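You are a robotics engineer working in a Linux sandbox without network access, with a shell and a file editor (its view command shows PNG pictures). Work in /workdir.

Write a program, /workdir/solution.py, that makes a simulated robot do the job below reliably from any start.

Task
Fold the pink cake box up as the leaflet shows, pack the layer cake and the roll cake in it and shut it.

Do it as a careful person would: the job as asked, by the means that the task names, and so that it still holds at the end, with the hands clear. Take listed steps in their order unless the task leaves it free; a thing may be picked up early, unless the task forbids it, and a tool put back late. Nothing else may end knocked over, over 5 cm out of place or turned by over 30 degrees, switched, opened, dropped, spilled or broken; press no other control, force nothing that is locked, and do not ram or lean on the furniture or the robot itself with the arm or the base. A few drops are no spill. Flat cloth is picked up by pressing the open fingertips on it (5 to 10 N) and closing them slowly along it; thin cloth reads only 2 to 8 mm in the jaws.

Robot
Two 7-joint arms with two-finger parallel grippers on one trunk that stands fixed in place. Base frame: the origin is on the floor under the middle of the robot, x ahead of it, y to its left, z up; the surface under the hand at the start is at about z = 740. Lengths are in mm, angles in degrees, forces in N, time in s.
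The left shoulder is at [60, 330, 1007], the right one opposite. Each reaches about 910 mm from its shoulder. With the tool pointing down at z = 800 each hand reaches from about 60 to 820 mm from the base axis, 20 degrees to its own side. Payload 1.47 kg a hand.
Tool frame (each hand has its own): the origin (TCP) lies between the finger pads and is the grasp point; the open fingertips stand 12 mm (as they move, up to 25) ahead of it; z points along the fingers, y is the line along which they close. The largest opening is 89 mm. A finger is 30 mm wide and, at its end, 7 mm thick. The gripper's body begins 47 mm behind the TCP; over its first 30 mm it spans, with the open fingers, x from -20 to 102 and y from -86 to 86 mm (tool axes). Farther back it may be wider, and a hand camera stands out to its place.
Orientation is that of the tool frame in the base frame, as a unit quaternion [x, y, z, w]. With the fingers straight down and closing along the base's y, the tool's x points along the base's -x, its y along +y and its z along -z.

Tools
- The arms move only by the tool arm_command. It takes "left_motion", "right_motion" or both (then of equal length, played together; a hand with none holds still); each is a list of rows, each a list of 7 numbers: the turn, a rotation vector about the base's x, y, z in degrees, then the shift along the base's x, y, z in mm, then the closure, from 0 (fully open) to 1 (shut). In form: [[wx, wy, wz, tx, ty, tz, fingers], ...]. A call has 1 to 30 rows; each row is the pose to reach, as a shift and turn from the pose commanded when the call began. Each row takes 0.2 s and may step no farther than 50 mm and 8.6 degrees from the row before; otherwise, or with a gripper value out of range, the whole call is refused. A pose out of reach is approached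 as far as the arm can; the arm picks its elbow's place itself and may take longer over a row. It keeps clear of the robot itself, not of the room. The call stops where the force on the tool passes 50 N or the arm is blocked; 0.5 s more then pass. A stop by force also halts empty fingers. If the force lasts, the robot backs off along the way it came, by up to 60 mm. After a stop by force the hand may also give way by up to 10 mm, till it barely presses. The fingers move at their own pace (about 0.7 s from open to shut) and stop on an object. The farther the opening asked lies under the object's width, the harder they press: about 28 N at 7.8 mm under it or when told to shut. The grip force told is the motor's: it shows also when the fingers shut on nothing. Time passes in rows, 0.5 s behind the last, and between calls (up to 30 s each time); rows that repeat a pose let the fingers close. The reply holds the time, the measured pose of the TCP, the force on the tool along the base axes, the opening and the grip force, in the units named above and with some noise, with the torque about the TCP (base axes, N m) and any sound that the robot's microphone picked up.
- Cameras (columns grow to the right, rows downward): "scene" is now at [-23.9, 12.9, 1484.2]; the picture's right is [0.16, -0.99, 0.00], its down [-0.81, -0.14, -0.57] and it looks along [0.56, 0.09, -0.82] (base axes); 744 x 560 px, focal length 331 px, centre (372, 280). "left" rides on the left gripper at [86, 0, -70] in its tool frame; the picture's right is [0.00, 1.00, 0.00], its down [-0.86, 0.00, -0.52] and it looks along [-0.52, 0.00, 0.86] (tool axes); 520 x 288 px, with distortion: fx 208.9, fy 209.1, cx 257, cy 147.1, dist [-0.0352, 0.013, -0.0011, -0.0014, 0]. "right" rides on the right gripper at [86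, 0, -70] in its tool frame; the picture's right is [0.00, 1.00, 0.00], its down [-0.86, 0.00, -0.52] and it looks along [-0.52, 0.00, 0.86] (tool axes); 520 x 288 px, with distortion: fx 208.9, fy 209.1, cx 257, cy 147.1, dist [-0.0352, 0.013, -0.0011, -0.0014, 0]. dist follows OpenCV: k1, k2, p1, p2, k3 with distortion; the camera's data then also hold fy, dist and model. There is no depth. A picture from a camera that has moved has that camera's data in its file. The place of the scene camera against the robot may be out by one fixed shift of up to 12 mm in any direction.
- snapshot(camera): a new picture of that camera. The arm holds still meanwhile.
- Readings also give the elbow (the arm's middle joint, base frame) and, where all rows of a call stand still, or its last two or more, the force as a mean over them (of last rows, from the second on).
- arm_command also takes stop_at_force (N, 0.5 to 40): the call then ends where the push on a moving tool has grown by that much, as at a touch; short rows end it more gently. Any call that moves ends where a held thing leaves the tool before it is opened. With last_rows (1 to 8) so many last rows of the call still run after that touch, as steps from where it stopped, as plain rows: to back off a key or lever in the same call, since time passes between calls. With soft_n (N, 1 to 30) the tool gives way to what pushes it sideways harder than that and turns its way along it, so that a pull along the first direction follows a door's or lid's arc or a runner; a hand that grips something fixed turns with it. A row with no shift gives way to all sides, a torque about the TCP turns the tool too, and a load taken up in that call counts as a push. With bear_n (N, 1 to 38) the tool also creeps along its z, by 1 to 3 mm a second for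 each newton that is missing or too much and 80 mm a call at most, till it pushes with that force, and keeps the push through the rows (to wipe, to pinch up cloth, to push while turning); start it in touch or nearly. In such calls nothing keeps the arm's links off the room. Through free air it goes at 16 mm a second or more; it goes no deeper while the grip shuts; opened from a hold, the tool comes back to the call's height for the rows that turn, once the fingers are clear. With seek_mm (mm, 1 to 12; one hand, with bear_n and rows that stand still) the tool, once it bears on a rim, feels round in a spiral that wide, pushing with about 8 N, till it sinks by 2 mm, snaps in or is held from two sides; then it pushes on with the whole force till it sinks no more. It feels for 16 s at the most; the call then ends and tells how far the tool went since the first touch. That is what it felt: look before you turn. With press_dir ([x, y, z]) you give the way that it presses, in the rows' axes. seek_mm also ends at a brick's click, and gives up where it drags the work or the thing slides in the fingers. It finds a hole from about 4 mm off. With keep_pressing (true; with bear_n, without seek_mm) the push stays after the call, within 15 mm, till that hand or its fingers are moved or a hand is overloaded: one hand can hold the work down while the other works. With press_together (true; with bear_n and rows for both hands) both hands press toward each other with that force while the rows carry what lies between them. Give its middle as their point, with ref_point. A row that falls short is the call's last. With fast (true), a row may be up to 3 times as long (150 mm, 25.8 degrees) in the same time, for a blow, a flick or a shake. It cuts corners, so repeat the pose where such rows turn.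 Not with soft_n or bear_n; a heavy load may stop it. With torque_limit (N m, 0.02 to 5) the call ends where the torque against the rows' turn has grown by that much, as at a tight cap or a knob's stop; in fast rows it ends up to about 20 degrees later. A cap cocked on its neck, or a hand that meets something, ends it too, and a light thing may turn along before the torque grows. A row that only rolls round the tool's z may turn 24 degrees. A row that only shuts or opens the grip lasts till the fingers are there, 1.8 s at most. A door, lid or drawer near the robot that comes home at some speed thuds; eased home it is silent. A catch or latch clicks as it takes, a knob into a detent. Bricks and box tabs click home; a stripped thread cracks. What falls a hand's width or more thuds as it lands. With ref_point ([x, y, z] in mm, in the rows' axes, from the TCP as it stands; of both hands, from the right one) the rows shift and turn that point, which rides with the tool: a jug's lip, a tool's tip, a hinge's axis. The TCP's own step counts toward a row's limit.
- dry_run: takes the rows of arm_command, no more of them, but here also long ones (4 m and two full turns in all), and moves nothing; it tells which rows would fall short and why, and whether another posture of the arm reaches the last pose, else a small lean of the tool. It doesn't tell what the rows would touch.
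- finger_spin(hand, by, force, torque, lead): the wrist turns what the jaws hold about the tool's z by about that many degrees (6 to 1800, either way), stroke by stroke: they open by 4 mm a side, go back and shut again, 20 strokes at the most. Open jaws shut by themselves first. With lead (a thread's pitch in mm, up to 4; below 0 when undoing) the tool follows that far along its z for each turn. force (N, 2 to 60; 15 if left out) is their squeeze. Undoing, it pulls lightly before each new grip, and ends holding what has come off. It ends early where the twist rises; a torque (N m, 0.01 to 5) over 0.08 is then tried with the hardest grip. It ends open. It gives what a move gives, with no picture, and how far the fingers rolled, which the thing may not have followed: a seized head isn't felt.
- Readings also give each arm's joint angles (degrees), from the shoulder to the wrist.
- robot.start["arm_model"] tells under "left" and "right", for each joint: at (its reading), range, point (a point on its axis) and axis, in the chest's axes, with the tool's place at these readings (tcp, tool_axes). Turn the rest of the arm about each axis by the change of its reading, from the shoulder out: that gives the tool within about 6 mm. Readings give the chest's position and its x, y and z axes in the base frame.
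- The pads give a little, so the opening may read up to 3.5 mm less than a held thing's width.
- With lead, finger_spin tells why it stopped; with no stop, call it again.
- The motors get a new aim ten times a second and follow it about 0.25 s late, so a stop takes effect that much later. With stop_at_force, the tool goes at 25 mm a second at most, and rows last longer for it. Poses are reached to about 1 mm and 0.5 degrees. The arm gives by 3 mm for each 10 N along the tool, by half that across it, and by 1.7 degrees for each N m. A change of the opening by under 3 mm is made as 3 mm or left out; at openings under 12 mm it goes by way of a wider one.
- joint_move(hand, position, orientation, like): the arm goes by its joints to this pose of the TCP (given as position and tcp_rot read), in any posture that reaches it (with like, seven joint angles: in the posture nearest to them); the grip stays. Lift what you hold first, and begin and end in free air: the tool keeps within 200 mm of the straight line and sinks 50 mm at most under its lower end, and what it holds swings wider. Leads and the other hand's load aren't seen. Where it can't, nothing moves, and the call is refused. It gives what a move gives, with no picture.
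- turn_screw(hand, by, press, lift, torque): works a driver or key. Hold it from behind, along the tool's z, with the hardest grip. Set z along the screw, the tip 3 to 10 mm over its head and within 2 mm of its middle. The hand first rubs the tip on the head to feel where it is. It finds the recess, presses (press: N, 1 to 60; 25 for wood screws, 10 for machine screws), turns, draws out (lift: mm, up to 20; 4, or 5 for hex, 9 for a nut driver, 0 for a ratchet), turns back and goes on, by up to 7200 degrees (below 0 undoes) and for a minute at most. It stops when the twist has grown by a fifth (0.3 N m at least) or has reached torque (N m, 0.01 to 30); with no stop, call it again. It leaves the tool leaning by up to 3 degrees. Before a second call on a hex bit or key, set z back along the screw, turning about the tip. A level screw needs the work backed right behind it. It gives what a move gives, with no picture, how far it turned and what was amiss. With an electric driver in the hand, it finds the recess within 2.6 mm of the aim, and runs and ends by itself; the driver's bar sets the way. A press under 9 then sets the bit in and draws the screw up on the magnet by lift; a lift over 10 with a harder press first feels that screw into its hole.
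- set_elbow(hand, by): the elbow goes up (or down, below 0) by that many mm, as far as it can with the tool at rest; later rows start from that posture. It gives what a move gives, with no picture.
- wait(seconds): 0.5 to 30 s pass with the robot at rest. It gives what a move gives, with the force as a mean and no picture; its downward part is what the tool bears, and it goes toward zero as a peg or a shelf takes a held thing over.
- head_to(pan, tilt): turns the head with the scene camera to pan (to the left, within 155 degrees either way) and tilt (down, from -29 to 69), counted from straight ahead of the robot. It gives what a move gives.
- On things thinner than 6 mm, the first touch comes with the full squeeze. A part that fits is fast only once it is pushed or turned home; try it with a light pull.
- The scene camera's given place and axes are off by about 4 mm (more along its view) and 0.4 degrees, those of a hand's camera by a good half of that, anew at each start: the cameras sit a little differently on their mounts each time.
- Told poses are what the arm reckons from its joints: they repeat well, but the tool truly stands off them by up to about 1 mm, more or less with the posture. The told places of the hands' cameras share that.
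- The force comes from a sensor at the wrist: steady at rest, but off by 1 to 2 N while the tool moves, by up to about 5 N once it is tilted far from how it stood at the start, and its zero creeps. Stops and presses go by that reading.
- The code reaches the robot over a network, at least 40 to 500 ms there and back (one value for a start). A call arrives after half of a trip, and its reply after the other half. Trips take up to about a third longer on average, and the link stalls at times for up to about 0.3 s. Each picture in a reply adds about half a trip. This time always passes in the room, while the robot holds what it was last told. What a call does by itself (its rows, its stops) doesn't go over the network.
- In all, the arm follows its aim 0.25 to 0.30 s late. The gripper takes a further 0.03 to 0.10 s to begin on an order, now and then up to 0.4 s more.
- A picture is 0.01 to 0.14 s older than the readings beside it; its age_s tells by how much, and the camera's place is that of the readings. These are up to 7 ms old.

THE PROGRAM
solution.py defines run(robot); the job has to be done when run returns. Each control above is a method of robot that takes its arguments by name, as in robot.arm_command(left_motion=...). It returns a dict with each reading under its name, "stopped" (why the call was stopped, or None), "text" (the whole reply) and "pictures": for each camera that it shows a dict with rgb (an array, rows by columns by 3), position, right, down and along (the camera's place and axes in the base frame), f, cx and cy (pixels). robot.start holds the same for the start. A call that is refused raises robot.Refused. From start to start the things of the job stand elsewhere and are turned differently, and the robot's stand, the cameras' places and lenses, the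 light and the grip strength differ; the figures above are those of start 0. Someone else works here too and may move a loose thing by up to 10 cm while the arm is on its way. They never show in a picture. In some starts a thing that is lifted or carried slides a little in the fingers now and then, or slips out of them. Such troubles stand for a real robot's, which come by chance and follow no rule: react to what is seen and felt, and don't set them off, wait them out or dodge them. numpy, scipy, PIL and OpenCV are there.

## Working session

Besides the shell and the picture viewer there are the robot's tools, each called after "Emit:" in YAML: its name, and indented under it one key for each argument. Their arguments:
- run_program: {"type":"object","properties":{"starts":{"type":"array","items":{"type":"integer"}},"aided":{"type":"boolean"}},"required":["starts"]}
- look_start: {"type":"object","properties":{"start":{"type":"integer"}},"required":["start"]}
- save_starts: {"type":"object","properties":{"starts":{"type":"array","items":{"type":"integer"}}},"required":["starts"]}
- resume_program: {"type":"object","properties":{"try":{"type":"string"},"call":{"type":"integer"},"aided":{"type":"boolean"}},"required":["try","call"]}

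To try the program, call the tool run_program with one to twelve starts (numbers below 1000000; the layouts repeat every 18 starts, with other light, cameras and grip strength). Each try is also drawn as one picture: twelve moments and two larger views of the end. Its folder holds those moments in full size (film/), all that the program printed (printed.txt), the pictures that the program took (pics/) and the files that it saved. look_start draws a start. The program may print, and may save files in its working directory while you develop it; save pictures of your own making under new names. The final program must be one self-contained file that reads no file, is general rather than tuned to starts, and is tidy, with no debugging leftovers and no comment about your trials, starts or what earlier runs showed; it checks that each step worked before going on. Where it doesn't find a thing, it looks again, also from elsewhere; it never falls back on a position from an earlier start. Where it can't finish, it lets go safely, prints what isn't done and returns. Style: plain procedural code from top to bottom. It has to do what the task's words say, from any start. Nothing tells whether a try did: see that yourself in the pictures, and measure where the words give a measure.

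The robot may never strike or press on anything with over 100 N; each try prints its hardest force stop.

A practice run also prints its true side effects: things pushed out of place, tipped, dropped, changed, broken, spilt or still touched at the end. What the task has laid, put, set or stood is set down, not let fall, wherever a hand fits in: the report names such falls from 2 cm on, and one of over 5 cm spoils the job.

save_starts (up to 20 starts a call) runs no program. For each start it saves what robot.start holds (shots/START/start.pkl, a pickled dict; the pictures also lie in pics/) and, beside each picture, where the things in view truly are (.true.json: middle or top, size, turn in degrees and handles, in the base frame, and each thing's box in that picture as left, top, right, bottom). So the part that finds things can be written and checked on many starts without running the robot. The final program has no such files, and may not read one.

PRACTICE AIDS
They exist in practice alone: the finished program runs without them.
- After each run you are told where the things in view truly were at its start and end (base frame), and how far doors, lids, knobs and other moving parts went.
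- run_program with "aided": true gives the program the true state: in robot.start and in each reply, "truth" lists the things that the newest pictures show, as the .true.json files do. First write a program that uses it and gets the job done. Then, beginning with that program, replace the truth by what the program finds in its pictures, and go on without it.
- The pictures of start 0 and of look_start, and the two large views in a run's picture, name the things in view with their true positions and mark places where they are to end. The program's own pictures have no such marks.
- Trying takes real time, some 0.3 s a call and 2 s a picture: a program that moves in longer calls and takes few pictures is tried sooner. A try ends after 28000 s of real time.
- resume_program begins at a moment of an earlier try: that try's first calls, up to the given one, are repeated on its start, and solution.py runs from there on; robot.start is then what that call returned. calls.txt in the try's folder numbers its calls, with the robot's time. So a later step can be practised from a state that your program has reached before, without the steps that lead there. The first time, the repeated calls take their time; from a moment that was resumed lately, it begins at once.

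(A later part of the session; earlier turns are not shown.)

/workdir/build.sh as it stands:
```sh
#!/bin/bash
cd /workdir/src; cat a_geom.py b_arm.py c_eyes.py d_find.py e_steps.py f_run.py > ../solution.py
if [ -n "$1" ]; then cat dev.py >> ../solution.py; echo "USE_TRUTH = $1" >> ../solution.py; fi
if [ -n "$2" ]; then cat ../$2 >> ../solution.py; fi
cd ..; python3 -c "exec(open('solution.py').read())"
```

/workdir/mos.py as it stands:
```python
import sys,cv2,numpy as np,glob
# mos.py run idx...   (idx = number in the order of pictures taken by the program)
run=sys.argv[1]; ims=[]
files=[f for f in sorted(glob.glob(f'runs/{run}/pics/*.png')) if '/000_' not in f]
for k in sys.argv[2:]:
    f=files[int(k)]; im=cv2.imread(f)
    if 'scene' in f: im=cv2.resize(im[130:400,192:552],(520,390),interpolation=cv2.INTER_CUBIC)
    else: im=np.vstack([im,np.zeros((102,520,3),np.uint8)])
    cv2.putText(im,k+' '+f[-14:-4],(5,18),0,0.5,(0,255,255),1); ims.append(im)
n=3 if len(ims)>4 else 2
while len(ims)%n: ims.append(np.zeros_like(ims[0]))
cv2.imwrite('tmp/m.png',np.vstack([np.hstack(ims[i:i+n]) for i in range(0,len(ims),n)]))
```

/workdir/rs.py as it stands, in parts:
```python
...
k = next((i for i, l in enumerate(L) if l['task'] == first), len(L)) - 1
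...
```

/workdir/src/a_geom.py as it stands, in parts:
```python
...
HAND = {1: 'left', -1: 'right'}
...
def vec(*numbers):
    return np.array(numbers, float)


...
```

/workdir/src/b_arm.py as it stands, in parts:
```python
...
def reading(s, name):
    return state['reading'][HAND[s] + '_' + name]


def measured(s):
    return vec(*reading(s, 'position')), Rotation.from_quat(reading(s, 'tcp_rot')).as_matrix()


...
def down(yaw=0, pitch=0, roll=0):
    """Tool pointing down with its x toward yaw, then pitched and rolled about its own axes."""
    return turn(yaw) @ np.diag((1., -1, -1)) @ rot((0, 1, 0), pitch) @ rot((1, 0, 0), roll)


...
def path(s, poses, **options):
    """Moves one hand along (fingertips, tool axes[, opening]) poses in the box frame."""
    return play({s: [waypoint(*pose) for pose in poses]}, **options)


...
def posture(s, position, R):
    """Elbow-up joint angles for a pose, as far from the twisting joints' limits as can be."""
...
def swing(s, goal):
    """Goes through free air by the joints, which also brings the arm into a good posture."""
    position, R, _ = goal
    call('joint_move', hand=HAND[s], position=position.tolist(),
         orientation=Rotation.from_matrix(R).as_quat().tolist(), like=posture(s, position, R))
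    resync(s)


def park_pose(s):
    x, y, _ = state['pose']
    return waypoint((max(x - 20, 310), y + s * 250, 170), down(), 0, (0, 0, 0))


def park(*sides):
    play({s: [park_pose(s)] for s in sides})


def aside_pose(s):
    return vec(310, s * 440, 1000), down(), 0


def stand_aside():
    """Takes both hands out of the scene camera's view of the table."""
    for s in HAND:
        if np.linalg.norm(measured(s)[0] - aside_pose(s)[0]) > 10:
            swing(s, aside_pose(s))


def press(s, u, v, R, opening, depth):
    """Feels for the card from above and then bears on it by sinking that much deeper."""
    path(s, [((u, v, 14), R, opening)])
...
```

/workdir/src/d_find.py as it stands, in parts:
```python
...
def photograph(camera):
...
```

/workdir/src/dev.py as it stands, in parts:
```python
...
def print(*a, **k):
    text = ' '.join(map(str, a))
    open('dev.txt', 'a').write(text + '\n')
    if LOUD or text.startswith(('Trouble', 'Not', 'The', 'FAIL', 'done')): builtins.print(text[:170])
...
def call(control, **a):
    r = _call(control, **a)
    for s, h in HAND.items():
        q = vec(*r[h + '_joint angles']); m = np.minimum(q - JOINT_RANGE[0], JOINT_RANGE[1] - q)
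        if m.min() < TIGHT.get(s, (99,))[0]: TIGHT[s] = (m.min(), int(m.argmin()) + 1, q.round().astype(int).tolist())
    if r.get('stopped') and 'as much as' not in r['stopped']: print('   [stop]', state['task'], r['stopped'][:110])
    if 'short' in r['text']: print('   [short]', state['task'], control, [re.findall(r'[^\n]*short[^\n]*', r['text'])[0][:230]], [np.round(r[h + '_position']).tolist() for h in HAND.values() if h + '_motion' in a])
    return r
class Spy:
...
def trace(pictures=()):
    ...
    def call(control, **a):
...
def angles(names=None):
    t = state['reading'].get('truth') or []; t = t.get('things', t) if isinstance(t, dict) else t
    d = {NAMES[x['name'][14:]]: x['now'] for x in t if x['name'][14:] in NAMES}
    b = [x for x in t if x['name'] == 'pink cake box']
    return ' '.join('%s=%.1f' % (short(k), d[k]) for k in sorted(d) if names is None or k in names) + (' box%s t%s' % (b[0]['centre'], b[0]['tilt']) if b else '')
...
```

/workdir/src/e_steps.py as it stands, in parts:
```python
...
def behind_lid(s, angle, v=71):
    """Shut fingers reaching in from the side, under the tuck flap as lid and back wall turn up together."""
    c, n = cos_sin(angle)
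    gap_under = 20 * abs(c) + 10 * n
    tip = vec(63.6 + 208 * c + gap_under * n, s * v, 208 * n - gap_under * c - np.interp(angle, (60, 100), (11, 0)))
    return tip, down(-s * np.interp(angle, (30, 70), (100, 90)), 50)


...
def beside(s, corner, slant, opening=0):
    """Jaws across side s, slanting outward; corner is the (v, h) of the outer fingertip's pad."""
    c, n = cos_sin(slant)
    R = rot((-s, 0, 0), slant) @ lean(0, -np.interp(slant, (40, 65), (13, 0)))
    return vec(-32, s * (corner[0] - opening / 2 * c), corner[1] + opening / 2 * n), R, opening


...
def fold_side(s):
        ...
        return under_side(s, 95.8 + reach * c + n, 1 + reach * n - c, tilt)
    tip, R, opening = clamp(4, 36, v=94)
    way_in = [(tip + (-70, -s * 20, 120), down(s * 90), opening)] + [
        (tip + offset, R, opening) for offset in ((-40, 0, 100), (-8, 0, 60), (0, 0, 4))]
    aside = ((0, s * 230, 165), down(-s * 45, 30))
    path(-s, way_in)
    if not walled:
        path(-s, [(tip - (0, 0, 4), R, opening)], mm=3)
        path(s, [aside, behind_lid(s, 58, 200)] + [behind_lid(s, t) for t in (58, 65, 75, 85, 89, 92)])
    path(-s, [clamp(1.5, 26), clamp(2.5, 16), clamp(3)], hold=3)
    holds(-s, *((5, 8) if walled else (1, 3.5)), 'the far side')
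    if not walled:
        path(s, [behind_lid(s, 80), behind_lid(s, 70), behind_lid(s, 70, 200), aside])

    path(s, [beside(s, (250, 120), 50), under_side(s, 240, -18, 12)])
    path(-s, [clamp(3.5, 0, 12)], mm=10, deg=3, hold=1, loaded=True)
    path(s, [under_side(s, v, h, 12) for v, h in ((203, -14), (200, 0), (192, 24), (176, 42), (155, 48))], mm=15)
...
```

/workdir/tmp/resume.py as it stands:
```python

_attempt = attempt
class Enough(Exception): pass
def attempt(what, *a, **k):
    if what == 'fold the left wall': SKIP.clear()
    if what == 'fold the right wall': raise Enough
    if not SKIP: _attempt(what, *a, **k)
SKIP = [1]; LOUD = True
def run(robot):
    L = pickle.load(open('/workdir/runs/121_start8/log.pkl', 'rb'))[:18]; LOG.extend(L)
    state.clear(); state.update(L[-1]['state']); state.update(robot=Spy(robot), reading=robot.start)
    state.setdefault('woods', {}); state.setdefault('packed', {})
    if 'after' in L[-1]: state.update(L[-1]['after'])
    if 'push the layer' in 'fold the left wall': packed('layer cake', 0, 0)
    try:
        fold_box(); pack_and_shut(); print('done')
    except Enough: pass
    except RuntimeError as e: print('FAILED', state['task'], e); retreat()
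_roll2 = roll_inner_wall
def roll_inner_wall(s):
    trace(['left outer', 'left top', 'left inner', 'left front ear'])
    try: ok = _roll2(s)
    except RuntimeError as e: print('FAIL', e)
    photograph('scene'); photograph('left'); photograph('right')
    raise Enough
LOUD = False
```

```bash
cd /workdir && cat runs/129_start8/dev.txt | cut -c1-250; python3 mos.py 129_start8 -3 -2 -1
```

```text
338.8 arm | l [-33.  96.  62.] w34.7 e[-0.8  1.2 -0.8] r0.2 q[-24, 26, 20, 148, 81, 72, -81] Fl[0, 3, -4] Fr[0, -3, 4] LT=-16 LFE=96 LO=82 LI=-12
345.6 arm | l [-30.  81.  29.] w34.3 e[ 1.9 -1.5  2.2] r0.3 q[-54, -10, 98, 153, 3, 16, 43] Fl[3, 1, 8] Fr[-1, -2, 1] LFE=95 LT=96 LO=90 LI=7
356.3 wai | l [-31.  81.  29.] w34.3  q[-54, -10, 99, 153, 3, 16, 43] Fl[2, 2, 6] | r [  4. -94.   5.] w2.7  q[57, 10, -20, 147, -5, 17, -139] Fr[-1, -2, 1] LFE=94 LT=97 LO=90 LI=7
358.1 arm | l [-30.  84.  18.] w33.9 e[ 2.2 -2.1  3.7] r0.2 q[-64, -12, 109, 154, 6, 14, 41] Fl[0, 2, 14] Fr[-2, -2, 1] LFE=90 LO=89 LT=102 LI=8
359.8 arm | l [-30.  86.  18.] w33.9 e[ 2.2 -7.8  5.5] r0.4 q[-63, -11, 108, 154, 6, 13, 41] Fl[1, -7, 15] Fr[-1, 2, 2] LFE=90 LO=88 LT=101 LI=7
361.7 arm | l [-30.  87.  19.] w33.1 e[ 2.2 -6.2  4.3] r0.3 q[-62, -11, 107, 154, 6, 14, 41] Fl[3, -6, 9] Fr[-3, 2, 2] LFE=90 LO=88 LT=101 LI=6
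   [stop] fold the left wall stopped in row 3 (left hand): the held thing left the tool; the commanded pose is now the measured one
362.8 arm | l [-32.  93.  27.] w30.4 e[-0.1 -0.9  0.3] r0.3 q[-50, -9, 94, 155, 2, 15, 43] Fl[0, 0, 1] Fr[0, -1, 2] LFE=90 LT=96 LO=86 LI=7
363.7 arm | l [-32.  93.  26.] w30.4 e[-0.3 -0.1 -0.1] r0.3 q[-50, -9, 93, 155, 2, 15, 43] Fl[0, 0, 0] Fr[-1, -1, 1] LFE=90 LT=95 LO=86 LI=8
370.2 arm | l [-32.  94.  26.] w30.4 e[ 0.1  0.4 -0.1] r0.3 q[-51, -9, 94, 155, 2, 14, 43] Fl[0, 0, 0] Fr[0, -1, 1] LFE=90 LT=95 LO=86 LI=9
   [stop] fold the left wall stopped in row 10 (left hand): the force on the tool passed its limit at 59 N (the readings are from after the
373.0 arm | l [-30.  89.  21.] w30.0 e[ 2.5 -3.6  9.9] r1.1 q[-61, -9, 104, 155, 4, 13, 41] Fl[-2, 2, 6] Fr[-1, -2, 1] LFE=97 LT=94 LO=91 LI=11
FAIL stopped in row 10 (left hand): the force on the tool passed its limit at 59 N (the readings are from after the stop); the commanded pose is now the measured one
```

View /workdir/tmp/m.png

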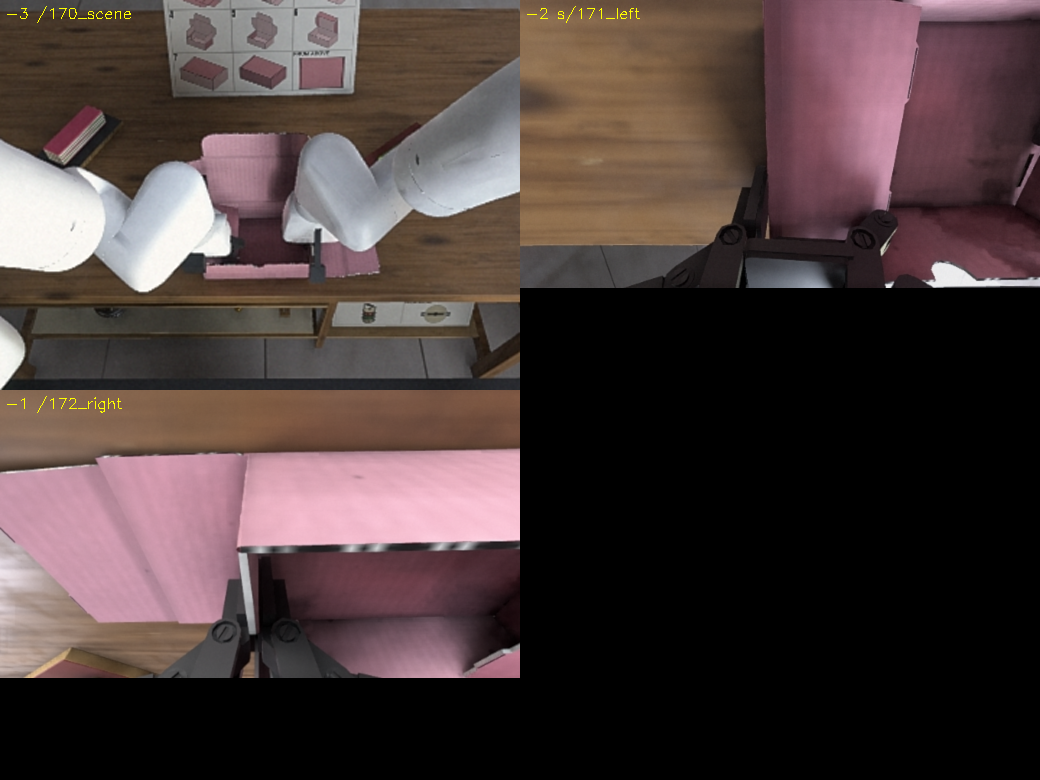

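```bash
cd /workdir && cat > x1.py <<'E'
def roll_inner_wall(s):
    trace(['left outer', 'left top', 'left inner', 'left front ear'])
    call('wait', seconds=0.5); photograph('left'); photograph('right')
    path(s, [beside(s, (98, 46), 80, opening) for opening in (0, 17, 34, 34)])
    photograph('left'); photograph('right')
    raise Enough
LOUD = True
E
python3 rs.py 121_start8 'fold the left wall' 'fold the right wall' x1.py
```

```text
call 116 t 305.7 after straighten the front wall
```

Emit:
resume_program:
  try: "121_start8"
  call: 116
  aided: true

```text
start 8: the program ran to its end; ended at 341 s after 15 calls; force stops 0; side effects: cake box right front ear is still touched; cake box right back ear is still touched; cake box left side is still touched; cake box left inner is still touched; picture: runs/130_start8/film.png
truly, at the start (base frame, mm): pink cake box middle [504.0, -22.0, 741.0], turned -111.0 degrees; layer cake middle [657.0, 383.0, 769.0], turned -27.0 degrees; pink cake box inside top [507.0, -23.0, 742.0], turned -111.0 degrees; roll cake middle [612.0, -313.0, 769.0], turned -51.0 degrees; pink cake box left front ear middle [461.0, 124.0, 741.0], turned to -0.0 degrees (shut 90.0, open 0.0); pink cake box front wall middle [417.0, 11.0, 741.0], turned to 0.0 degrees (shut 90.0, open 0.0); pink cake box left outer wall middle [548.0, 95.0, 741.0], turned to 0.0 degrees (shut 90.0, open 0.0); pink cake box left wall top middle [559.0, 124.0, 741.0], turned to 0.0 degrees (shut 90.0, open 0.0); pink cake box left inner wall middle [570.0, 153.0, 741.0], turned to 0.0 degrees (shut 90.0, open 0.0); pink cake box right front ear middle [375.0, -104.0, 741.0], turned to -0.0 degrees (shut 90.0, open 0.0); pink cake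 box left back ear middle [632.0, 60.0, 741.0], turned to 0.0 degrees (shut 90.0, open 0.0); pink cake box right outer wall middle [459.0, -139.0, 741.0], turned to 0.0 degrees (shut 90.0, open 0.0); pink cake box back wall middle [590.0, -55.0, 741.0], turned to -0.0 degrees (shut 90.0, open 0.0); pink cake box right wall top middle [448.0, -168.0, 741.0], turned to 0.0 degrees (shut 90.0, open 0.0)
truly, at the end (base frame, mm): pink cake box middle [399.0, -2.0, 748.0], turned -88.0 degrees; layer cake middle [657.0, 383.0, 769.0], turned -27.0 degrees; pink cake box inside top [403.0, -1.0, 749.0], turned -88.0 degrees; roll cake middle [612.0, -313.0, 769.0], turned -51.0 degrees; pink cake box right back ear middle [436.0, -94.0, 770.0], turned to 92.2 degrees (shut 90.0, open 0.0); pink cake box right front ear middle [365.0, -96.0, 772.0], turned to 92.7 degrees (shut 90.0, open 0.0); pink cake box left wall top middle [397.0, 101.0, 813.0], turned to -13.9 degrees (shut 90.0, open 0.0); pink cake box left front ear middle [360.0, 86.0, 782.0], turned to 95.9 degrees (shut 90.0, open 0.0); pink cake box right outer wall middle [403.0, -126.0, 742.0], turned to 1.4 degrees (shut 90.0, open 0.0); pink cake box left outer wall middle [397.0, 97.0, 782.0], turned to 81.0 degrees (shut 90.0, open 0.0); pink cake box left inner wall middle [396.0, 117.0, 840.0], turned to -11.6 degrees (shut 90.0, open 0.0); pink cake box right wall top middle [404.0, -158.0, 741.0], turned to 0.8 degrees (shut 90.0, open 0.0); pink cake box left back ear middle [431.0, 91.0, 780.0], turned to 91.2 degrees (shut 90.0, open 0.0); pink cake box right inner wall middle [405.0, -188.0, 741.0], turned to 0.6 degrees (shut 90.0, open 0.0); pink cake box back wall middle [462.0, -1.0, 777.0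], turned to 91.6 degrees (shut 90.0, open 0.0); pink cake box front wall middle [334.0, -5.0, 777.0], turned to 86.9 degrees (shut 90.0, open 0.0)
truly, parts that move: pink cake box left front ear turns from 90 (shut) to 0 (open) degrees: -0 at the start, -0 to 96.1 on the way, 95.9 at the end; pink cake box front wall turns from 90 (shut) to 0 (open) degrees: 0 at the start, 0 to 87 on the way, 86.9 at the end; pink cake box left outer wall turns from 90 (shut) to 0 (open) degrees: 0 at the start, 0 to 81.7 on the way, 81 at the end; pink cake box left wall top turns from 90 (shut) to 0 (open) degrees: 0 at the start, -14.8 to 5.2 on the way, -13.9 at the end; pink cake box left inner wall turns from 90 (shut) to 0 (open) degrees: 0 at the start, -12.8 to 4.6 on the way, -11.6 at the end; pink cake box right front ear turns from 90 (shut) to 0 (open) degrees: -0 at the start, -0 to 93 on the way, 92.7 at the end; pink cake box left back ear turns from 90 (shut) to 0 (open) degrees: 0 at the start, 0 to 91.3 on the way, 91.2 at the end; pink cake box right outer wall turns from 90 (shut) to 0 (open) degrees: 0 at the start, 0 to 11.2 on the way, 1.4 at the end
338.3 wai | l [-32. 101.  42.] w0.0  q[-20, 21, 20, 150, 83, 64, -78] Fl[0, 4, -1] | r [  5. -95.   5.] w2.3  q[56, 10, -20, 147, -5, 17, -139] Fr[0, -5, 1] LT=-13 LFE=96
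340.5 arm | l [-33.  96.  62.] w35.5 e[-1.4  1.  -0.9] r0.2 q[-24, 26, 19, 147, 81, 73, -81] Fl[1, 2, -4] Fr[0, -3, 3] LT=-15 LFE=96 LO=82 LI=-13
```

```bash
cd /workdir && python3 mos.py 130_start8 -4 -3 -2 -1
```

```text
(no output)
```

View /workdir/tmp/m.png

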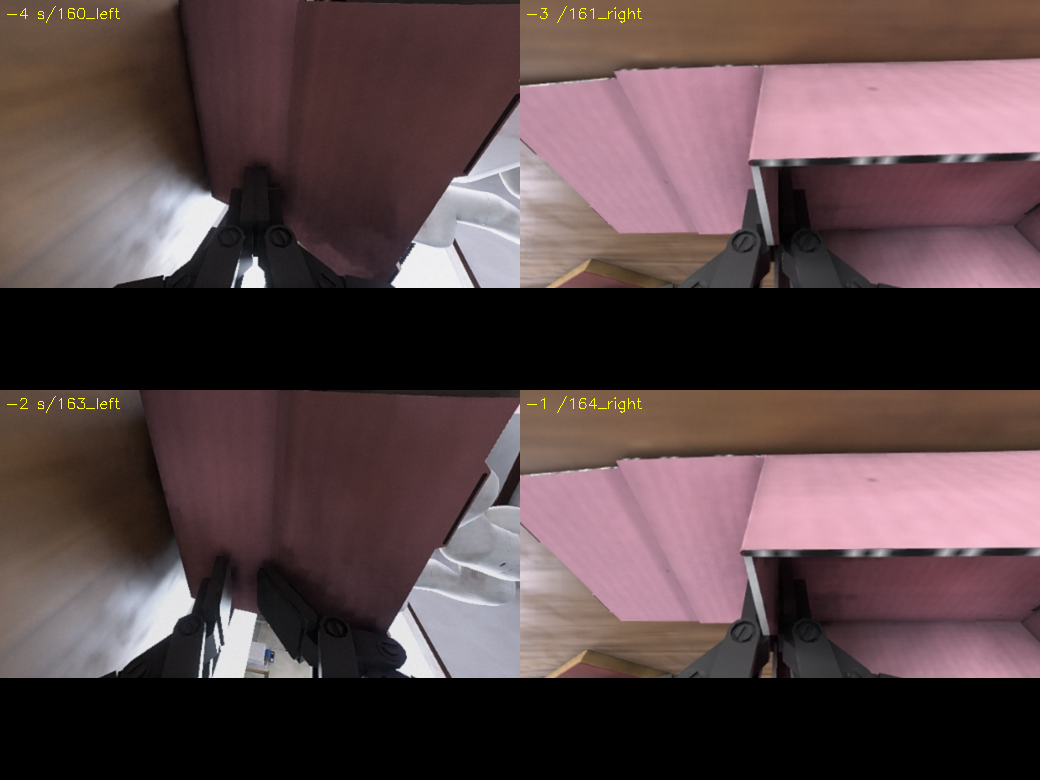

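```bash
cd /workdir && cat > x1.py <<'E'
_play = play
def play(paths, **k):
    if len(paths) == 2 and k.get('mm') == 6:
        for i in range(len(paths[1])):
            _play({s: [p[i]] for s, p in paths.items()}, **k); photograph('scene')
            call('wait', seconds=0.5)
            print(i, np.round(reading(1, 'force')), np.round(reading(-1, 'force')), np.round(reading(-1, 'moment'), 2).tolist(), angles(['left outer', 'left top', 'left inner']))
        raise Enough
    return _play(paths, **k)
LOUD = True
E
python3 rs.py 121_start8 'fold the left wall' 'fold the right wall' x1.py
```

```text
call 116 t 305.7 after straighten the front wall
```

Emit:
resume_program:
  try: "121_start8"
  call: 116
  aided: true

```text
start 8: the program ran to its end; ended at 350 s after 26 calls; force stops 0; side effects: cake box right front ear is still touched; cake box right back ear is still touched; cake box left side is still touched; picture: runs/131_start8/film.png
truly, at the start (base frame, mm): pink cake box middle [504.0, -22.0, 741.0], turned -111.0 degrees; layer cake middle [657.0, 383.0, 769.0], turned -27.0 degrees; pink cake box inside top [507.0, -23.0, 742.0], turned -111.0 degrees; roll cake middle [612.0, -313.0, 769.0], turned -51.0 degrees; pink cake box left front ear middle [461.0, 124.0, 741.0], turned to -0.0 degrees (shut 90.0, open 0.0); pink cake box front wall middle [417.0, 11.0, 741.0], turned to 0.0 degrees (shut 90.0, open 0.0); pink cake box left outer wall middle [548.0, 95.0, 741.0], turned to 0.0 degrees (shut 90.0, open 0.0); pink cake box left wall top middle [559.0, 124.0, 741.0], turned to 0.0 degrees (shut 90.0, open 0.0); pink cake box left inner wall middle [570.0, 153.0, 741.0], turned to 0.0 degrees (shut 90.0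, open 0.0); pink cake box right front ear middle [375.0, -104.0, 741.0], turned to -0.0 degrees (shut 90.0, open 0.0); pink cake box left back ear middle [632.0, 60.0, 741.0], turned to 0.0 degrees (shut 90.0, open 0.0); pink cake box right outer wall middle [459.0, -139.0, 741.0], turned to 0.0 degrees (shut 90.0, open 0.0); pink cake box back wall middle [590.0, -55.0, 741.0], turned to -0.0 degrees (shut 90.0, open 0.0); pink cake box right wall top middle [448.0, -168.0, 741.0], turned to 0.0 degrees (shut 90.0, open 0.0)
truly, at the end (base frame, mm): pink cake box middle [399.0, -1.0, 741.0], turned -89.0 degrees; layer cake middle [657.0, 383.0, 769.0], turned -27.0 degrees; pink cake box inside top [403.0, -1.0, 742.0], turned -89.0 degrees; roll cake middle [612.0, -313.0, 769.0], turned -51.0 degrees; pink cake box right back ear middle [435.0, -93.0, 768.0], turned to 91.3 degrees (shut 90.0, open 0.0); pink cake box right front ear middle [364.0, -94.0, 770.0], turned to 91.6 degrees (shut 90.0, open 0.0); pink cake box left front ear middle [361.0, 89.0, 770.0], turned to 95.9 degrees (shut 90.0, open 0.0); pink cake box left wall top middle [398.0, 99.0, 801.0], turned to -0.4 degrees (shut 90.0, open 0.0); pink cake box right outer wall middle [401.0, -126.0, 741.0], turned to 0.8 degrees (shut 90.0, open 0.0); pink cake box left outer wall middle [398.0, 96.0, 770.0], turned to 86.2 degrees (shut 90.0, open 0.0); pink cake box left inner wall middle [398.0, 101.0, 832.0], turned to -0.5 degrees (shut 90.0, open 0.0); pink cake box right wall top middle [402.0, -158.0, 742.0], turned to 0.8 degrees (shut 90.0, open 0.0); pink cake box left back ear middle [432.0, 92.0, 768.0], turned to 91.2 degrees (shut 90.0, open 0.0); pink cake box right inner wall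 middle [402.0, -188.0, 743.0], turned to 0.3 degrees (shut 90.0, open 0.0); pink cake box back wall middle [462.0, 0.0, 770.0], turned to 91.6 degrees (shut 90.0, open 0.0); pink cake box front wall middle [334.0, -2.0, 770.0], turned to 86.8 degrees (shut 90.0, open 0.0)
truly, parts that move: pink cake box left front ear turns from 90 (shut) to 0 (open) degrees: -0 at the start, -0 to 96.1 on the way, 95.9 at the end; pink cake box front wall turns from 90 (shut) to 0 (open) degrees: 0 at the start, 0 to 87 on the way, 86.8 at the end; pink cake box left outer wall turns from 90 (shut) to 0 (open) degrees: 0 at the start, 0 to 86.2 on the way, 86.2 at the end; pink cake box left wall top turns from 90 (shut) to 0 (open) degrees: 0 at the start, -6 to 5.2 on the way, -0.4 at the end; pink cake box left inner wall turns from 90 (shut) to 0 (open) degrees: 0 at the start, -5.4 to 4.6 on the way, -0.5 at the end; pink cake box right front ear turns from 90 (shut) to 0 (open) degrees: -0 at the start, -0 to 92 on the way, 91.6 at the end; pink cake box left back ear turns from 90 (shut) to 0 (open) degrees: 0 at the start, 0 to 91.3 on the way, 91.2 at the end; pink cake box right outer wall turns from 90 (shut) to 0 (open) degrees: 0 at the start, 0 to 11.3 on the way, 0.8 at the end
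0 [ 0.  1. -1.] [-0. -1.  1.] [0.05, 0.0, 0.0] LI=3.0 LO=43.0 LT=3.8 box[400.0, -3.0, 757.0] t9
1 [ 0.  1. -0.] [ 0. -1.  0.] [-0.1, 0.0, -0.01] LI=1.3 LO=52.6 LT=2.2 box[400.0, -2.0, 750.0] t5
2 [ 0.  1. -1.] [ 0. -1.  0.] [0.0, 0.0, 0.0] LI=1.2 LO=61.7 LT=1.2 box[399.0, -1.0, 745.0] t2
3 [ 1.  1. -1.] [ 0. -1.  0.] [0.03, 0.03, 0.01] LI=1.0 LO=68.4 LT=1.0 box[399.0, -1.0, 741.0] t0
4 [ 0.  2. -1.] [-0. -2.  0.] [0.02, -0.01, 0.01] LI=-5.4 LO=75.0 LT=-6.0 box[399.0, -2.0, 741.0] t0
5 [ 1.  1. -0.] [ 0. -1.  0.] [0.04, 0.0, 0.01] LI=-0.5 LO=86.2 LT=-0.4 box[399.0, -1.0, 741.0] t0
```

```bash
cd /workdir; sed -i 's/for t in (58, 65, 75, 85, 89, 92)\])/for t in (58, 65, 75, 85, 90)])/' src/e_steps.py && cat > x1.py <<'E'
_roll2 = roll_inner_wall
def roll_inner_wall(s):
    photograph('scene'); call('wait', seconds=0.5); print('before', angles([HAND[s] + k for k in (' top', ' inner', ' outer', ' back ear')] + ['back', 'lid']))
    return _roll2(s)
LOUD = True
E
python3 rs.py 121_start8 'fold the left wall' 'move the box back' x1.py
```

```text
call 116 t 305.7 after straighten the front wall
```

Emit:
resume_program:
  try: "121_start8"
  call: 116
  aided: true

```text
start 8: the program ran to its end; ended at 461 s after 55 calls; force stops 0; side effects: none; picture: runs/132_start8/film.png
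truly, at the start (base frame, mm): pink cake box middle [504.0, -22.0, 741.0], turned -111.0 degrees; layer cake middle [657.0, 383.0, 769.0], turned -27.0 degrees; pink cake box inside top [507.0, -23.0, 742.0], turned -111.0 degrees; roll cake middle [612.0, -313.0, 769.0], turned -51.0 degrees; pink cake box left front ear middle [461.0, 124.0, 741.0], turned to -0.0 degrees (shut 90.0, open 0.0); pink cake box front wall middle [417.0, 11.0, 741.0], turned to 0.0 degrees (shut 90.0, open 0.0); pink cake box left outer wall middle [548.0, 95.0, 741.0], turned to 0.0 degrees (shut 90.0, open 0.0); pink cake box left wall top middle [559.0, 124.0, 741.0], turned to 0.0 degrees (shut 90.0, open 0.0); pink cake box left inner wall middle [570.0, 153.0, 741.0], turned to 0.0 degrees (shut 90.0, open 0.0); pink cake box right front ear middle [375.0, -104.0, 741.0], turned to -0.0 degrees (shut 90.0, open 0.0); pink cake box left back ear middle [632.0, 60.0, 741.0], turned to 0.0 degrees (shut 90.0, open 0.0); pink cake box right outer wall middle [459.0, -139.0, 741.0], turned to 0.0 degrees (shut 90.0, open 0.0); pink cake box back wall middle [590.0, -55.0, 741.0], turned to -0.0 degrees (shut 90.0, open 0.0); pink cake box right wall top middle [448.0, -168.0, 741.0], turned to 0.0 degrees (shut 90.0, open 0.0)
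truly, at the end (base frame, mm): pink cake box middle [402.0, -3.0, 741.0], turned -90.0 degrees; layer cake middle [657.0, 383.0, 769.0], turned -27.0 degrees; pink cake box inside top [406.0, -2.0, 742.0], turned -90.0 degrees; roll cake middle [612.0, -313.0, 769.0], turned -51.0 degrees; pink cake box left lid wing middle [464.0, 107.0, 864.0], turned to -1.3 degrees (shut 90.0, open 0.0); pink cake box right lid wing middle [466.0, -111.0, 864.0], turned to -0.1 degrees (shut 90.0, open 0.0); pink cake box left wall top middle [402.0, 91.0, 799.0], turned to 91.6 degrees (shut 90.0, open 0.0); pink cake box right wall top middle [403.0, -96.0, 799.0], turned to 87.6 degrees (shut 90.0, open 0.0); pink cake box left outer wall middle [402.0, 93.0, 770.0], turned to 89.6 degrees (shut 90.0, open 0.0); pink cake box right outer wall middle [403.0, -99.0, 770.0], turned to 89.6 degrees (shut 90.0, open 0.0); pink cake box left front ear middle [366.0, 91.0, 769.0], turned to 89.6 degrees (shut 90.0, open 0.0); pink cake box right front ear middle [368.0, -96.0, 769.0], turned to 89.6 degrees (shut 90.0, open 0.0); pink cake box left inner wall middle [402.0, 89.0, 770.0], turned to 88.8 degrees (shut 90.0, open 0.0); pink cake box right inner wall middle [403.0, -94.0, 771.0], turned to 92.6 degrees (shut 90.0, open 0.0); pink cake box left back ear middle [436.0, 91.0, 768.0], turned to 89.6 degrees (shut 90.0, open 0.0); pink cake box tuck flap middle [463.0, -2.0, 950.0], turned to 1.2 degrees (shut 90.0, open 0.0)
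truly, parts that move: pink cake box left front ear turns from 90 (shut) to 0 (open) degrees: -0 at the start, -0 to 96.1 on the way, 89.6 at the end; pink cake box front wall turns from 90 (shut) to 0 (open) degrees: 0 at the start, 0 to 89.2 on the way, 89.2 at the end; pink cake box left outer wall turns from 90 (shut) to 0 (open) degrees: 0 at the start, 0 to 90.5 on the way, 89.6 at the end; pink cake box left wall top turns from 90 (shut) to 0 (open) degrees: 0 at the start, -1.4 to 102.7 on the way, 91.6 at the end; pink cake box left inner wall turns from 90 (shut) to 0 (open) degrees: 0 at the start, -1.4 to 106 on the way, 88.8 at the end; pink cake box right front ear turns from 90 (shut) to 0 (open) degrees: -0 at the start, -0 to 91.6 on the way, 89.6 at the end; pink cake box left back ear turns from 90 (shut) to 0 (open) degrees: 0 at the start, 0 to 91.4 on the way, 89.6 at the end; pink cake box right outer wall turns from 90 (shut) to 0 (open) degrees: 0 at the start, 0 to 90.4 on the way, 89.6 at the end
before back=91.6 LBE=91.2 LI=-1.4 LO=85.5 LT=-1.4 box[400.0, -2.0, 741.0] t0
      firm True LO=89.6 LT=91.3 box[402.0, 0.0, 741.0] t0
          post right [24, -26, -9, 147, -4, 59, 18] off 10 tight -4 j7 [42, 8, -5, 150, 36, 9, -176]
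 386 fold the left wall [402.   0.   0.] err [-2.8 -2.5  0.4] LO=90/88 LT=91/90 LI=89/90 LFE=90/90 LBE=90/90 back=nan/91
before back=91.3 RBE=90.0 RI=1.1 RO=86.3 RT=1.2 box[402.0, -2.0, 741.0] t0
      firm True RO=89.6 RT=87.6 box[402.0, -2.0, 741.0] t0
          post left [-14, -28, 26, 147, 14, 60, 2] off 28 tight 8 j7 [12, 4, 23, 152, 20, 11, -164]
 460 fold the right wal [402.  -3.   0.] err [-3.2 -1.   0.6] RO=90/88 RT=88/90 RI=93/90 RFE=90/90 RBE=90/90 back=nan/90
```

```bash
cd /workdir && sed -i 's/for t in (58, 65, 75, 85, 90)\])/for t in (58, 65, 75, 83, 87)])/' src/e_steps.py && python3 rs.py 121_start8 'fold the left wall' 'fold the right wall' x1.py
```

```text
call 116 t 305.7 after straighten the front wall
```

Emit:
resume_program:
  try: "121_start8"
  call: 116
  aided: true

```text
start 8: the program ran to its end; ended at 387 s after 29 calls; force stops 0; side effects: none; picture: runs/133_start8/film.png
truly, at the start (base frame, mm): pink cake box middle [504.0, -22.0, 741.0], turned -111.0 degrees; layer cake middle [657.0, 383.0, 769.0], turned -27.0 degrees; pink cake box inside top [507.0, -23.0, 742.0], turned -111.0 degrees; roll cake middle [612.0, -313.0, 769.0], turned -51.0 degrees; pink cake box left front ear middle [461.0, 124.0, 741.0], turned to -0.0 degrees (shut 90.0, open 0.0); pink cake box front wall middle [417.0, 11.0, 741.0], turned to 0.0 degrees (shut 90.0, open 0.0); pink cake box left outer wall middle [548.0, 95.0, 741.0], turned to 0.0 degrees (shut 90.0, open 0.0); pink cake box left wall top middle [559.0, 124.0, 741.0], turned to 0.0 degrees (shut 90.0, open 0.0); pink cake box left inner wall middle [570.0, 153.0, 741.0], turned to 0.0 degrees (shut 90.0, open 0.0); pink cake box right front ear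 middle [375.0, -104.0, 741.0], turned to -0.0 degrees (shut 90.0, open 0.0); pink cake box left back ear middle [632.0, 60.0, 741.0], turned to 0.0 degrees (shut 90.0, open 0.0); pink cake box right outer wall middle [459.0, -139.0, 741.0], turned to 0.0 degrees (shut 90.0, open 0.0); pink cake box back wall middle [590.0, -55.0, 741.0], turned to -0.0 degrees (shut 90.0, open 0.0); pink cake box right wall top middle [448.0, -168.0, 741.0], turned to 0.0 degrees (shut 90.0, open 0.0)
truly, at the end (base frame, mm): pink cake box middle [401.0, 0.0, 741.0], turned -90.0 degrees; layer cake middle [657.0, 383.0, 769.0], turned -27.0 degrees; pink cake box inside top [405.0, 0.0, 742.0], turned -90.0 degrees; roll cake middle [612.0, -313.0, 769.0], turned -51.0 degrees; pink cake box left lid wing middle [465.0, 109.0, 864.0], turned to 0.2 degrees (shut 90.0, open 0.0); pink cake box right lid wing middle [466.0, -110.0, 864.0], turned to 0.2 degrees (shut 90.0, open 0.0); pink cake box right inner wall middle [401.0, -188.0, 743.0], turned to 0.2 degrees (shut 90.0, open 0.0); pink cake box left wall top middle [401.0, 93.0, 799.0], turned to 90.3 degrees (shut 90.0, open 0.0); pink cake box right wall top middle [401.0, -157.0, 742.0], turned to 0.8 degrees (shut 90.0, open 0.0); pink cake box left outer wall middle [401.0, 96.0, 770.0], turned to 89.6 degrees (shut 90.0, open 0.0); pink cake box left front ear middle [364.0, 93.0, 770.0], turned to 89.5 degrees (shut 90.0, open 0.0); pink cake box right front ear middle [364.0, -94.0, 770.0], turned to 90.3 degrees (shut 90.0, open 0.0); pink cake box left inner wall middle [401.0, 91.0, 770.0], turned to 89.9 degrees (shut 90.0, open 0.0); pink cake box right outer wall middle [401.0, -125.0, 741.0], turned to 0.6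 degrees (shut 90.0, open 0.0); pink cake box left back ear middle [436.0, 93.0, 769.0], turned to 89.6 degrees (shut 90.0, open 0.0); pink cake box right back ear middle [437.0, -94.0, 769.0], turned to 90.3 degrees (shut 90.0, open 0.0)
truly, parts that move: pink cake box left front ear turns from 90 (shut) to 0 (open) degrees: -0 at the start, -0 to 96.1 on the way, 89.5 at the end; pink cake box front wall turns from 90 (shut) to 0 (open) degrees: 0 at the start, 0 to 87.3 on the way, 87.3 at the end; pink cake box left outer wall turns from 90 (shut) to 0 (open) degrees: 0 at the start, 0 to 90.5 on the way, 89.6 at the end; pink cake box left wall top turns from 90 (shut) to 0 (open) degrees: 0 at the start, -0.1 to 103.6 on the way, 90.3 at the end; pink cake box left inner wall turns from 90 (shut) to 0 (open) degrees: 0 at the start, 0 to 106.6 on the way, 89.9 at the end; pink cake box right front ear turns from 90 (shut) to 0 (open) degrees: -0 at the start, -0 to 91.9 on the way, 90.3 at the end; pink cake box left back ear turns from 90 (shut) to 0 (open) degrees: 0 at the start, 0 to 91.3 on the way, 89.6 at the end; pink cake box right outer wall turns from 90 (shut) to 0 (open) degrees: 0 at the start, 0 to 11.6 on the way, 0.6 at the end
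before back=88.8 LBE=91.2 LI=1.0 LO=86.1 LT=1.2 box[399.0, -2.0, 741.0] t0
      firm True LO=89.6 LT=90.3 box[401.0, -1.0, 741.0] t0
          post right [24, -26, -9, 147, -4, 59, 18] off 10 tight -4 j7 [42, 8, -5, 151, 36, 8, -176]
 386 fold the left wall [401.   0.   0.] err [-2.6 -2.9  0.9] LO=90/88 LT=90/90 LI=90/90 LFE=90/90 LBE=90/90 back=nan/90
```

```bash
cd /workdir && python3 - <<'E'
p='src/b_arm.py'; t=open(p).read()
t=t.replace('''def park(*sides):
    play({s: [park_pose(s)] for s in sides})


def aside_pose(s):
    return vec(310, s * 440, 1000), down(), 0
''','''def aside_pose(s):
    return vec(310, s * 440, 1000), down(), 0


def park(*sides):
    """Takes the hands up beside the box. An arm that has wound itself up is set right farther out."""
    play({s: [park_pose(s)] for s in sides})
    for s in sides:
        if np.abs(vec(*reading(s, 'joint angles')) - posture(s, *measured(s))).max() > 70:
            play({s: [aside_pose(s)]})
            swing(s, aside_pose(s))
            play({s: [park_pose(s)]})
''')
open(p,'w').write(t)
p='src/e_steps.py'; t=open(p).read()
t=t.replace("np.interp(angle, (30, 70), (100, 90)), 50)","np.interp(angle, (30, 70, 110, 150), (100, 90, 90, 110)), 50)")
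open(p,'w').write(t)
E
./build.sh; sed -n 1,200p stub.py | head -80; python3 stub.py 15 -r | tail -30
```

```text
"""offline smoke test: kinematic robot, perception stubbed"""
import sys, json, pickle
exec(open('/workdir/solution.py').read().split('# ---- practice')[0])
np.set_printoptions(precision=1, suppress=True, linewidth=200)
n = int(sys.argv[1]) if len(sys.argv) > 1 else 7
st0 = pickle.load(open(f'/workdir/shots/{n}/start.pkl', 'rb'))
T = {x['name']: x for m in (n + 18, n) for x in json.load(open(f'/workdir/shots/{m}/pics/000_scene.true.json'))['things']}
TRACE = []
class Robot:
    class Refused(Exception): pass
    start = st0; t = 0
    def __init__(s): s.p = {h: [vec(*st0[h + '_position']), Rotation.from_quat(st0[h + '_tcp_rot']).as_matrix(), 89] for h in HAND.values()}
    def reply(s, stopped=None):
        r = dict(stopped=stopped, time_s=s.t)
        for h, (p, R, w) in s.p.items(): r.update({h + '_position': p.tolist(), h + '_tcp_rot': Rotation.from_matrix(R).as_quat().tolist(), h + '_gripper_width': 6.4, h + '_gripper_force': 3, h + '_force': [0, 0, 0]})
        return r
    def arm_command(s, **a):
        json.dumps(a); N = 0
        for h in HAND.values():
            rows = a.get(h + '_motion')
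            if rows is None: continue
            N = len(rows); assert 1 <= N <= 30
            p0, R0, _ = s.p[h]; last = s.p[h]
            for r in rows:
                cur = [p0 + r[3:6], Rotation.from_rotvec(np.radians(r[:3])).as_matrix() @ R0, 89 * (1 - r[6])]
                assert 0 <= r[6] <= 1, r; assert np.linalg.norm(cur[0] - last[0]) <= 50; assert np.degrees(np.linalg.norm(rotation_between(last[1], cur[1]))) <= 8.6
                last = cur; TRACE.append((state['task'], h, *cur, state['pose'].copy(), dict(state['folds']), False))
            s.p[h] = last
        s.t += N * 0.2 + 0.8
        return s.reply('as much as was asked' if a.get('stop_at_force') in (3,) else None)
    def joint_move(s, hand, position, orientation, like):
        json.dumps([position, orientation, like]); s.p[hand][:2] = vec(*position), Rotation.from_quat(orientation).as_matrix(); s.t += 3
        TRACE.append((state['task'], hand, *s.p[hand], state['pose'].copy(), dict(state['folds']), like)); return s.reply()
    def wait(s, seconds): s.t += seconds; return s.reply()
    def __getattr__(s, k): return lambda **a: s.reply()
    def snapshot(s, camera): return dict(pictures={camera: st0['pictures'][camera]})
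b = T['pink cake box']; POSE = vec(*b['centre'][:2], b['yaw'] + 90)
def look(expected=(), **k):
    if 'edge' not in state: state['pose'] = POSE
    state['folds'].update(expected)
_drag = drag
def drag():
    _drag(); state['pose'] = state['pose'] + (np.clip(max(overhang(50), overhang(-50)) - 24, -65, 40), 0, 0)
def survey():
    state['edge'] = (301, 399, 253, 350, 407, 293, 353, 351, 279, 248, 287, 250, 284, 287, 347, 259, 353, 353)[n]
    s = 1 if state['pose'][1] > 40 else -1; above = (*state['pose'][:2], 0)
    for way in (1, -1): play({s: [waypoint((30, 0, 240), down(), 0, above), waypoint((30, way * 15, 240), down(90 * way, 6), 0, above)]}, hold=2)
    park(s)
def find_cake(name):
    stand_aside(); return vec(*T[name]['centre'][:2], 752, T[name]['yaw']) + sum(np.r_[d * k, 0] for _, nm, d, k in state['pushes'] if nm == name and 'pack' not in state['task'])
def cake_in(view, name, guess, *a): return guess.copy()
def holds(*a): pass
def holds_cake(s): return True
def packed(name, *a): state['packed'][name] = vec(*state['pose'][:2], 742, 90); return True
def lid_shut(): path(1, [((-22, 230, 50), lean(0, 0, 55))], hold=2); park(1); return True
def ears_folded(s): return True
def say(*a): pass
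_riw = roll_inner_wall
def roll_inner_wall(s): _riw(s); return True
def box_in(view, e, *a): return state['pose'], {**state['folds'], **e}, 1
if '-y0' in sys.argv:
    _rp = roomy_pose
    def roomy_pose(xs, liked, *a, **k): return _rp(xs, liked, *a, **k) * (1, len(xs) == 1, 1)
_attempt = attempt
def attempt(what, *a, **k):
    _attempt(what, *a, **k)
    if 'move the box' in what or 'lift' in what or 'raise the front' in what: print(state['pose'][:2].round(), end=' ')
    if '-v' in sys.argv: print(int(R.t), what, state['pose'])
R = Robot(); run(R); print(R.t, state['pushes'])

if '-r' in sys.argv:
    Q = {}; worst = {}
    for k, (task, h, p, Rm, w, pose, folds, like) in enumerate(TRACE):
        sd = 1 if h == 'left' else -1
        if like: Q[h] = vec(*like)
        q = Q[h]
        for it in range(12):
            tcp, ax, pts, axes = forward(sd, q)
            e = np.r_[(p - tcp) / 300, rotation_between(ax, Rm)]
            if it and np.linalg.norm(e) < 1e-3: breakTraceback (most recent call last):
  File "/workdir/stub.py", line 69, in <module>
    R = Robot(); run(R); print(R.t, state['pushes'])
                 ~~~^^^
  File "<string>", line 1148, in run
  File "<string>", line 1067, in lay_out
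  File "/workdir/stub.py", line 66, in attempt
    _attempt(what, *a, **k)
    ~~~~~~~~^^^^^^^^^^^^^^^
  File "<string>", line 1030, in attempt
  File "/workdir/stub.py", line 48, in survey
    park(s)
    ~~~~^^^
  File "<string>", line 258, in park
  File "<string>", line 107, in reading
KeyError: 'right_joint angles'
```

```bash
cd /workdir && sed -i 's/^def holds(\*a): pass/def holds(*a): pass\ndef park(*sides): play({s: [park_pose(s)] for s in sides})/' stub.py && python3 stub.py 15 -r -c | cut -c1-200 | tail -30; echo "LOUD=True" > x1.py; python3 rs.py 121_start15 'raise the back wall' 'move the box back' x1.py
```

```text
[362. -30.] [261. -12.] [360.   0.] [450.   0.] The box is folded, packed and shut.
681.4000000000008 []
   ('fold the left wall', 'left') margin 4 836 [ 24. -54. -20. 174.   2.  34. -37.] [351. 239. 926.] 0
   ('fold the left wall', 'right') margin 1 851 [  34.    4.    7.  157.   33.    6. -170.] [ 361. -100.  770.] 0
   ('fold the left ears', 'layer cake', 'cake') 15 508 left [461. 172. 790.]
   ('shut the lid', 'layer cake', 'cake') 12 2128 left [428. 250. 804.]
call 58 t 159.1 after move the box off the edge
```

Emit:
resume_program:
  try: "121_start15"
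  call: 58
  aided: true

```text
start 15: the program ran to its end; ended at 471 s after 101 calls; force stops 0; side effects: none; picture: runs/134_start15/film.png
truly, at the start (base frame, mm): pink cake box middle [395.0, -30.0, 741.0], turned -79.0 degrees; layer cake middle [528.0, 333.0, 769.0], turned 39.0 degrees; pink cake box inside top [399.0, -29.0, 742.0], turned -79.0 degrees; roll cake middle [599.0, -320.0, 769.0], turned 43.0 degrees; pink cake box right inner wall middle [432.0, -213.0, 741.0], turned to 0.0 degrees (shut 90.0, open 0.0); pink cake box right wall top middle [426.0, -183.0, 741.0], turned to 0.0 degrees (shut 90.0, open 0.0); pink cake box right outer wall middle [420.0, -152.0, 741.0], turned to 0.0 degrees (shut 90.0, open 0.0); pink cake box right back ear middle [508.0, -131.0, 741.0], turned to 0.0 degrees (shut 90.0, open 0.0); red work board middle [599.0, -320.0, 746.0], turned 43.0 degrees; pink cake box right front ear middle [330.0, -167.0, 741.0], turned to -0.0 degrees (shut 90.0, open 0.0); pink cake box left inner wall middle [358.0, 154.0, 741.0], turned to 0.0 degrees (shut 90.0, open 0.0); pink cake box left back ear middle [460.0, 108.0, 741.0], turned to 0.0 degrees (shut 90.0, open 0.0); pink cake box left wall top middle [364.0, 123.0, 741.0], turned to 0.0 degrees (shut 90.0, open 0.0); pink cake box left outer wall middle [370.0, 93.0, 741.0], turned to 0.0 degrees (shut 90.0, open 0.0); pink cake box right lid wing middle [599.0, -100.0, 741.0], turned to 0.0 degrees (shut 90.0, open 0.0); pink cake box left lid wing middle [556.0, 114.0, 741.0], turned to 0.0 degrees (shut 90.0, open 0.0)
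truly, at the end (base frame, mm): pink cake box middle [358.0, 10.0, 741.0], turned -89.0 degrees; layer cake middle [528.0, 333.0, 769.0], turned 39.0 degrees; pink cake box inside top [362.0, 10.0, 742.0], turned -89.0 degrees; roll cake middle [599.0, -320.0, 769.0], turned 43.0 degrees; pink cake box left lid wing middle [421.0, 121.0, 864.0], turned to 0.1 degrees (shut 90.0, open 0.0); pink cake box right lid wing middle [426.0, -98.0, 864.0], turned to 0.1 degrees (shut 90.0, open 0.0); pink cake box left wall top middle [356.0, 104.0, 799.0], turned to 88.9 degrees (shut 90.0, open 0.0); pink cake box right wall top middle [360.0, -84.0, 799.0], turned to 90.3 degrees (shut 90.0, open 0.0); pink cake box left outer wall middle [356.0, 106.0, 770.0], turned to 89.6 degrees (shut 90.0, open 0.0); pink cake box right outer wall middle [360.0, -86.0, 770.0], turned to 89.6 degrees (shut 90.0, open 0.0); pink cake box right front ear middle [324.0, -84.0, 769.0], turned to 89.6 degrees (shut 90.0, open 0.0); pink cake box left inner wall middle [356.0, 101.0, 771.0], turned to 91.6 degrees (shut 90.0, open 0.0); pink cake box left front ear middle [320.0, 103.0, 769.0], turned to 89.6 degrees (shut 90.0, open 0.0); pink cake box right inner wall middle [360.0, -81.0, 770.0], turned to 89.9 degrees (shut 90.0, open 0.0); pink cake box left back ear middle [391.0, 104.0, 769.0], turned to 89.6 degrees (shut 90.0, open 0.0); pink cake box tuck flap middle [424.0, 11.0, 950.0], turned to 1.1 degrees (shut 90.0, open 0.0)
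truly, parts that move: pink cake box right inner wall turns from 90 (shut) to 0 (open) degrees: 0 at the start, 0 to 105.9 on the way, 89.9 at the end; pink cake box right wall top turns from 90 (shut) to 0 (open) degrees: 0 at the start, -0.1 to 101.2 on the way, 90.3 at the end; pink cake box right outer wall turns from 90 (shut) to 0 (open) degrees: 0 at the start, 0 to 90.5 on the way, 89.6 at the end; pink cake box right back ear turns from 90 (shut) to 0 (open) degrees: 0 at the start, -3.2 to 166.8 on the way, 89.6 at the end; pink cake box right front ear turns from 90 (shut) to 0 (open) degrees: -0 at the start, -14.9 to 165.9 on the way, 89.6 at the end; pink cake box left inner wall turns from 90 (shut) to 0 (open) degrees: 0 at the start, 0 to 107.8 on the way, 91.6 at the end; pink cake box left back ear turns from 90 (shut) to 0 (open) degrees: 0 at the start, -1.2 to 161 on the way, 89.6 at the end; pink cake box left wall top turns from 90 (shut) to 0 (open) degrees: 0 at the start, -0.1 to 101 on the way, 88.9 at the end
          post left [-26, -44, 36, 153, 26, 68, -8] off 40 
 214 raise the back wal [357.   5.   0.] err [0.4 2.9 0.4] back=nan/81 lid=nan/1
          post left [-26, -45, 37, 153, 26, 68, -9] off 41 tight 10 j4 [-9, -20, 39, 168, 122, 44, -57]
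 253 fold the left ears [357.   5.   0.] err [1.3 2.7 0.5] LFE=92/92 LBE=91/90 back=nan/62 front=nan/64
      front ear by hand 92
          post left [-25, -43, 35, 153, 26, 67, -8] off 38 
 293 fold the right ear [358.   5.   0.] err [0.4 2.9 0.4] RFE=94/92 RBE=94/92 back=nan/65 front=nan/65
      front ear by hand 92
          post left [-25, -43, 35, 152, 26, 67, -8] off 39 
 310 straighten the fro [358.   4.   0.] err [-0.1  2.4  0.6] front=nan/87 back=nan/65
      firm True LT=89.0 box[357.0, 6.0, 741.0] t0
          post left [-2, -36, 15, 154, 10, 62, 6] off 15 tight 5 j4 [-1, -55, 10, 173, 40, 43, -63]
          post right [-6, -37, 22, 153, 14, 63, 4] off 23 tight 8 j7 [14, 5, 26, 158, 24, 5, -164]
 394 fold the left wall [357.   6.   1.] err [1.1 3.4 0.1] LO=90/90 LT=89/90 LI=91/90 LFE=90/90 LBE=90/90 back=nan/88
      firm True RT=90.3 box[358.0, 10.0, 741.0] t0
          post left [-2, -37, 15, 154, 10, 62, 5] off 16 tight 8 j7 [42, -3, -4, 160, 25, 9, -164]
          post right [2, -35, 15, 153, 10, 62, 9] off 15 tight 12 j4 [9, -42, 25, 166, 16, 42, 17]
 469 fold the right wal [358.  10.   1.] err [0.1 3.3 0.2] RO=90/88 RT=90/90 RI=90/90 RFE=90/90 RBE=90/90 back=nan/89
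```

```bash
cd /workdir && ./build.sh False
```

```text
(no output)
```

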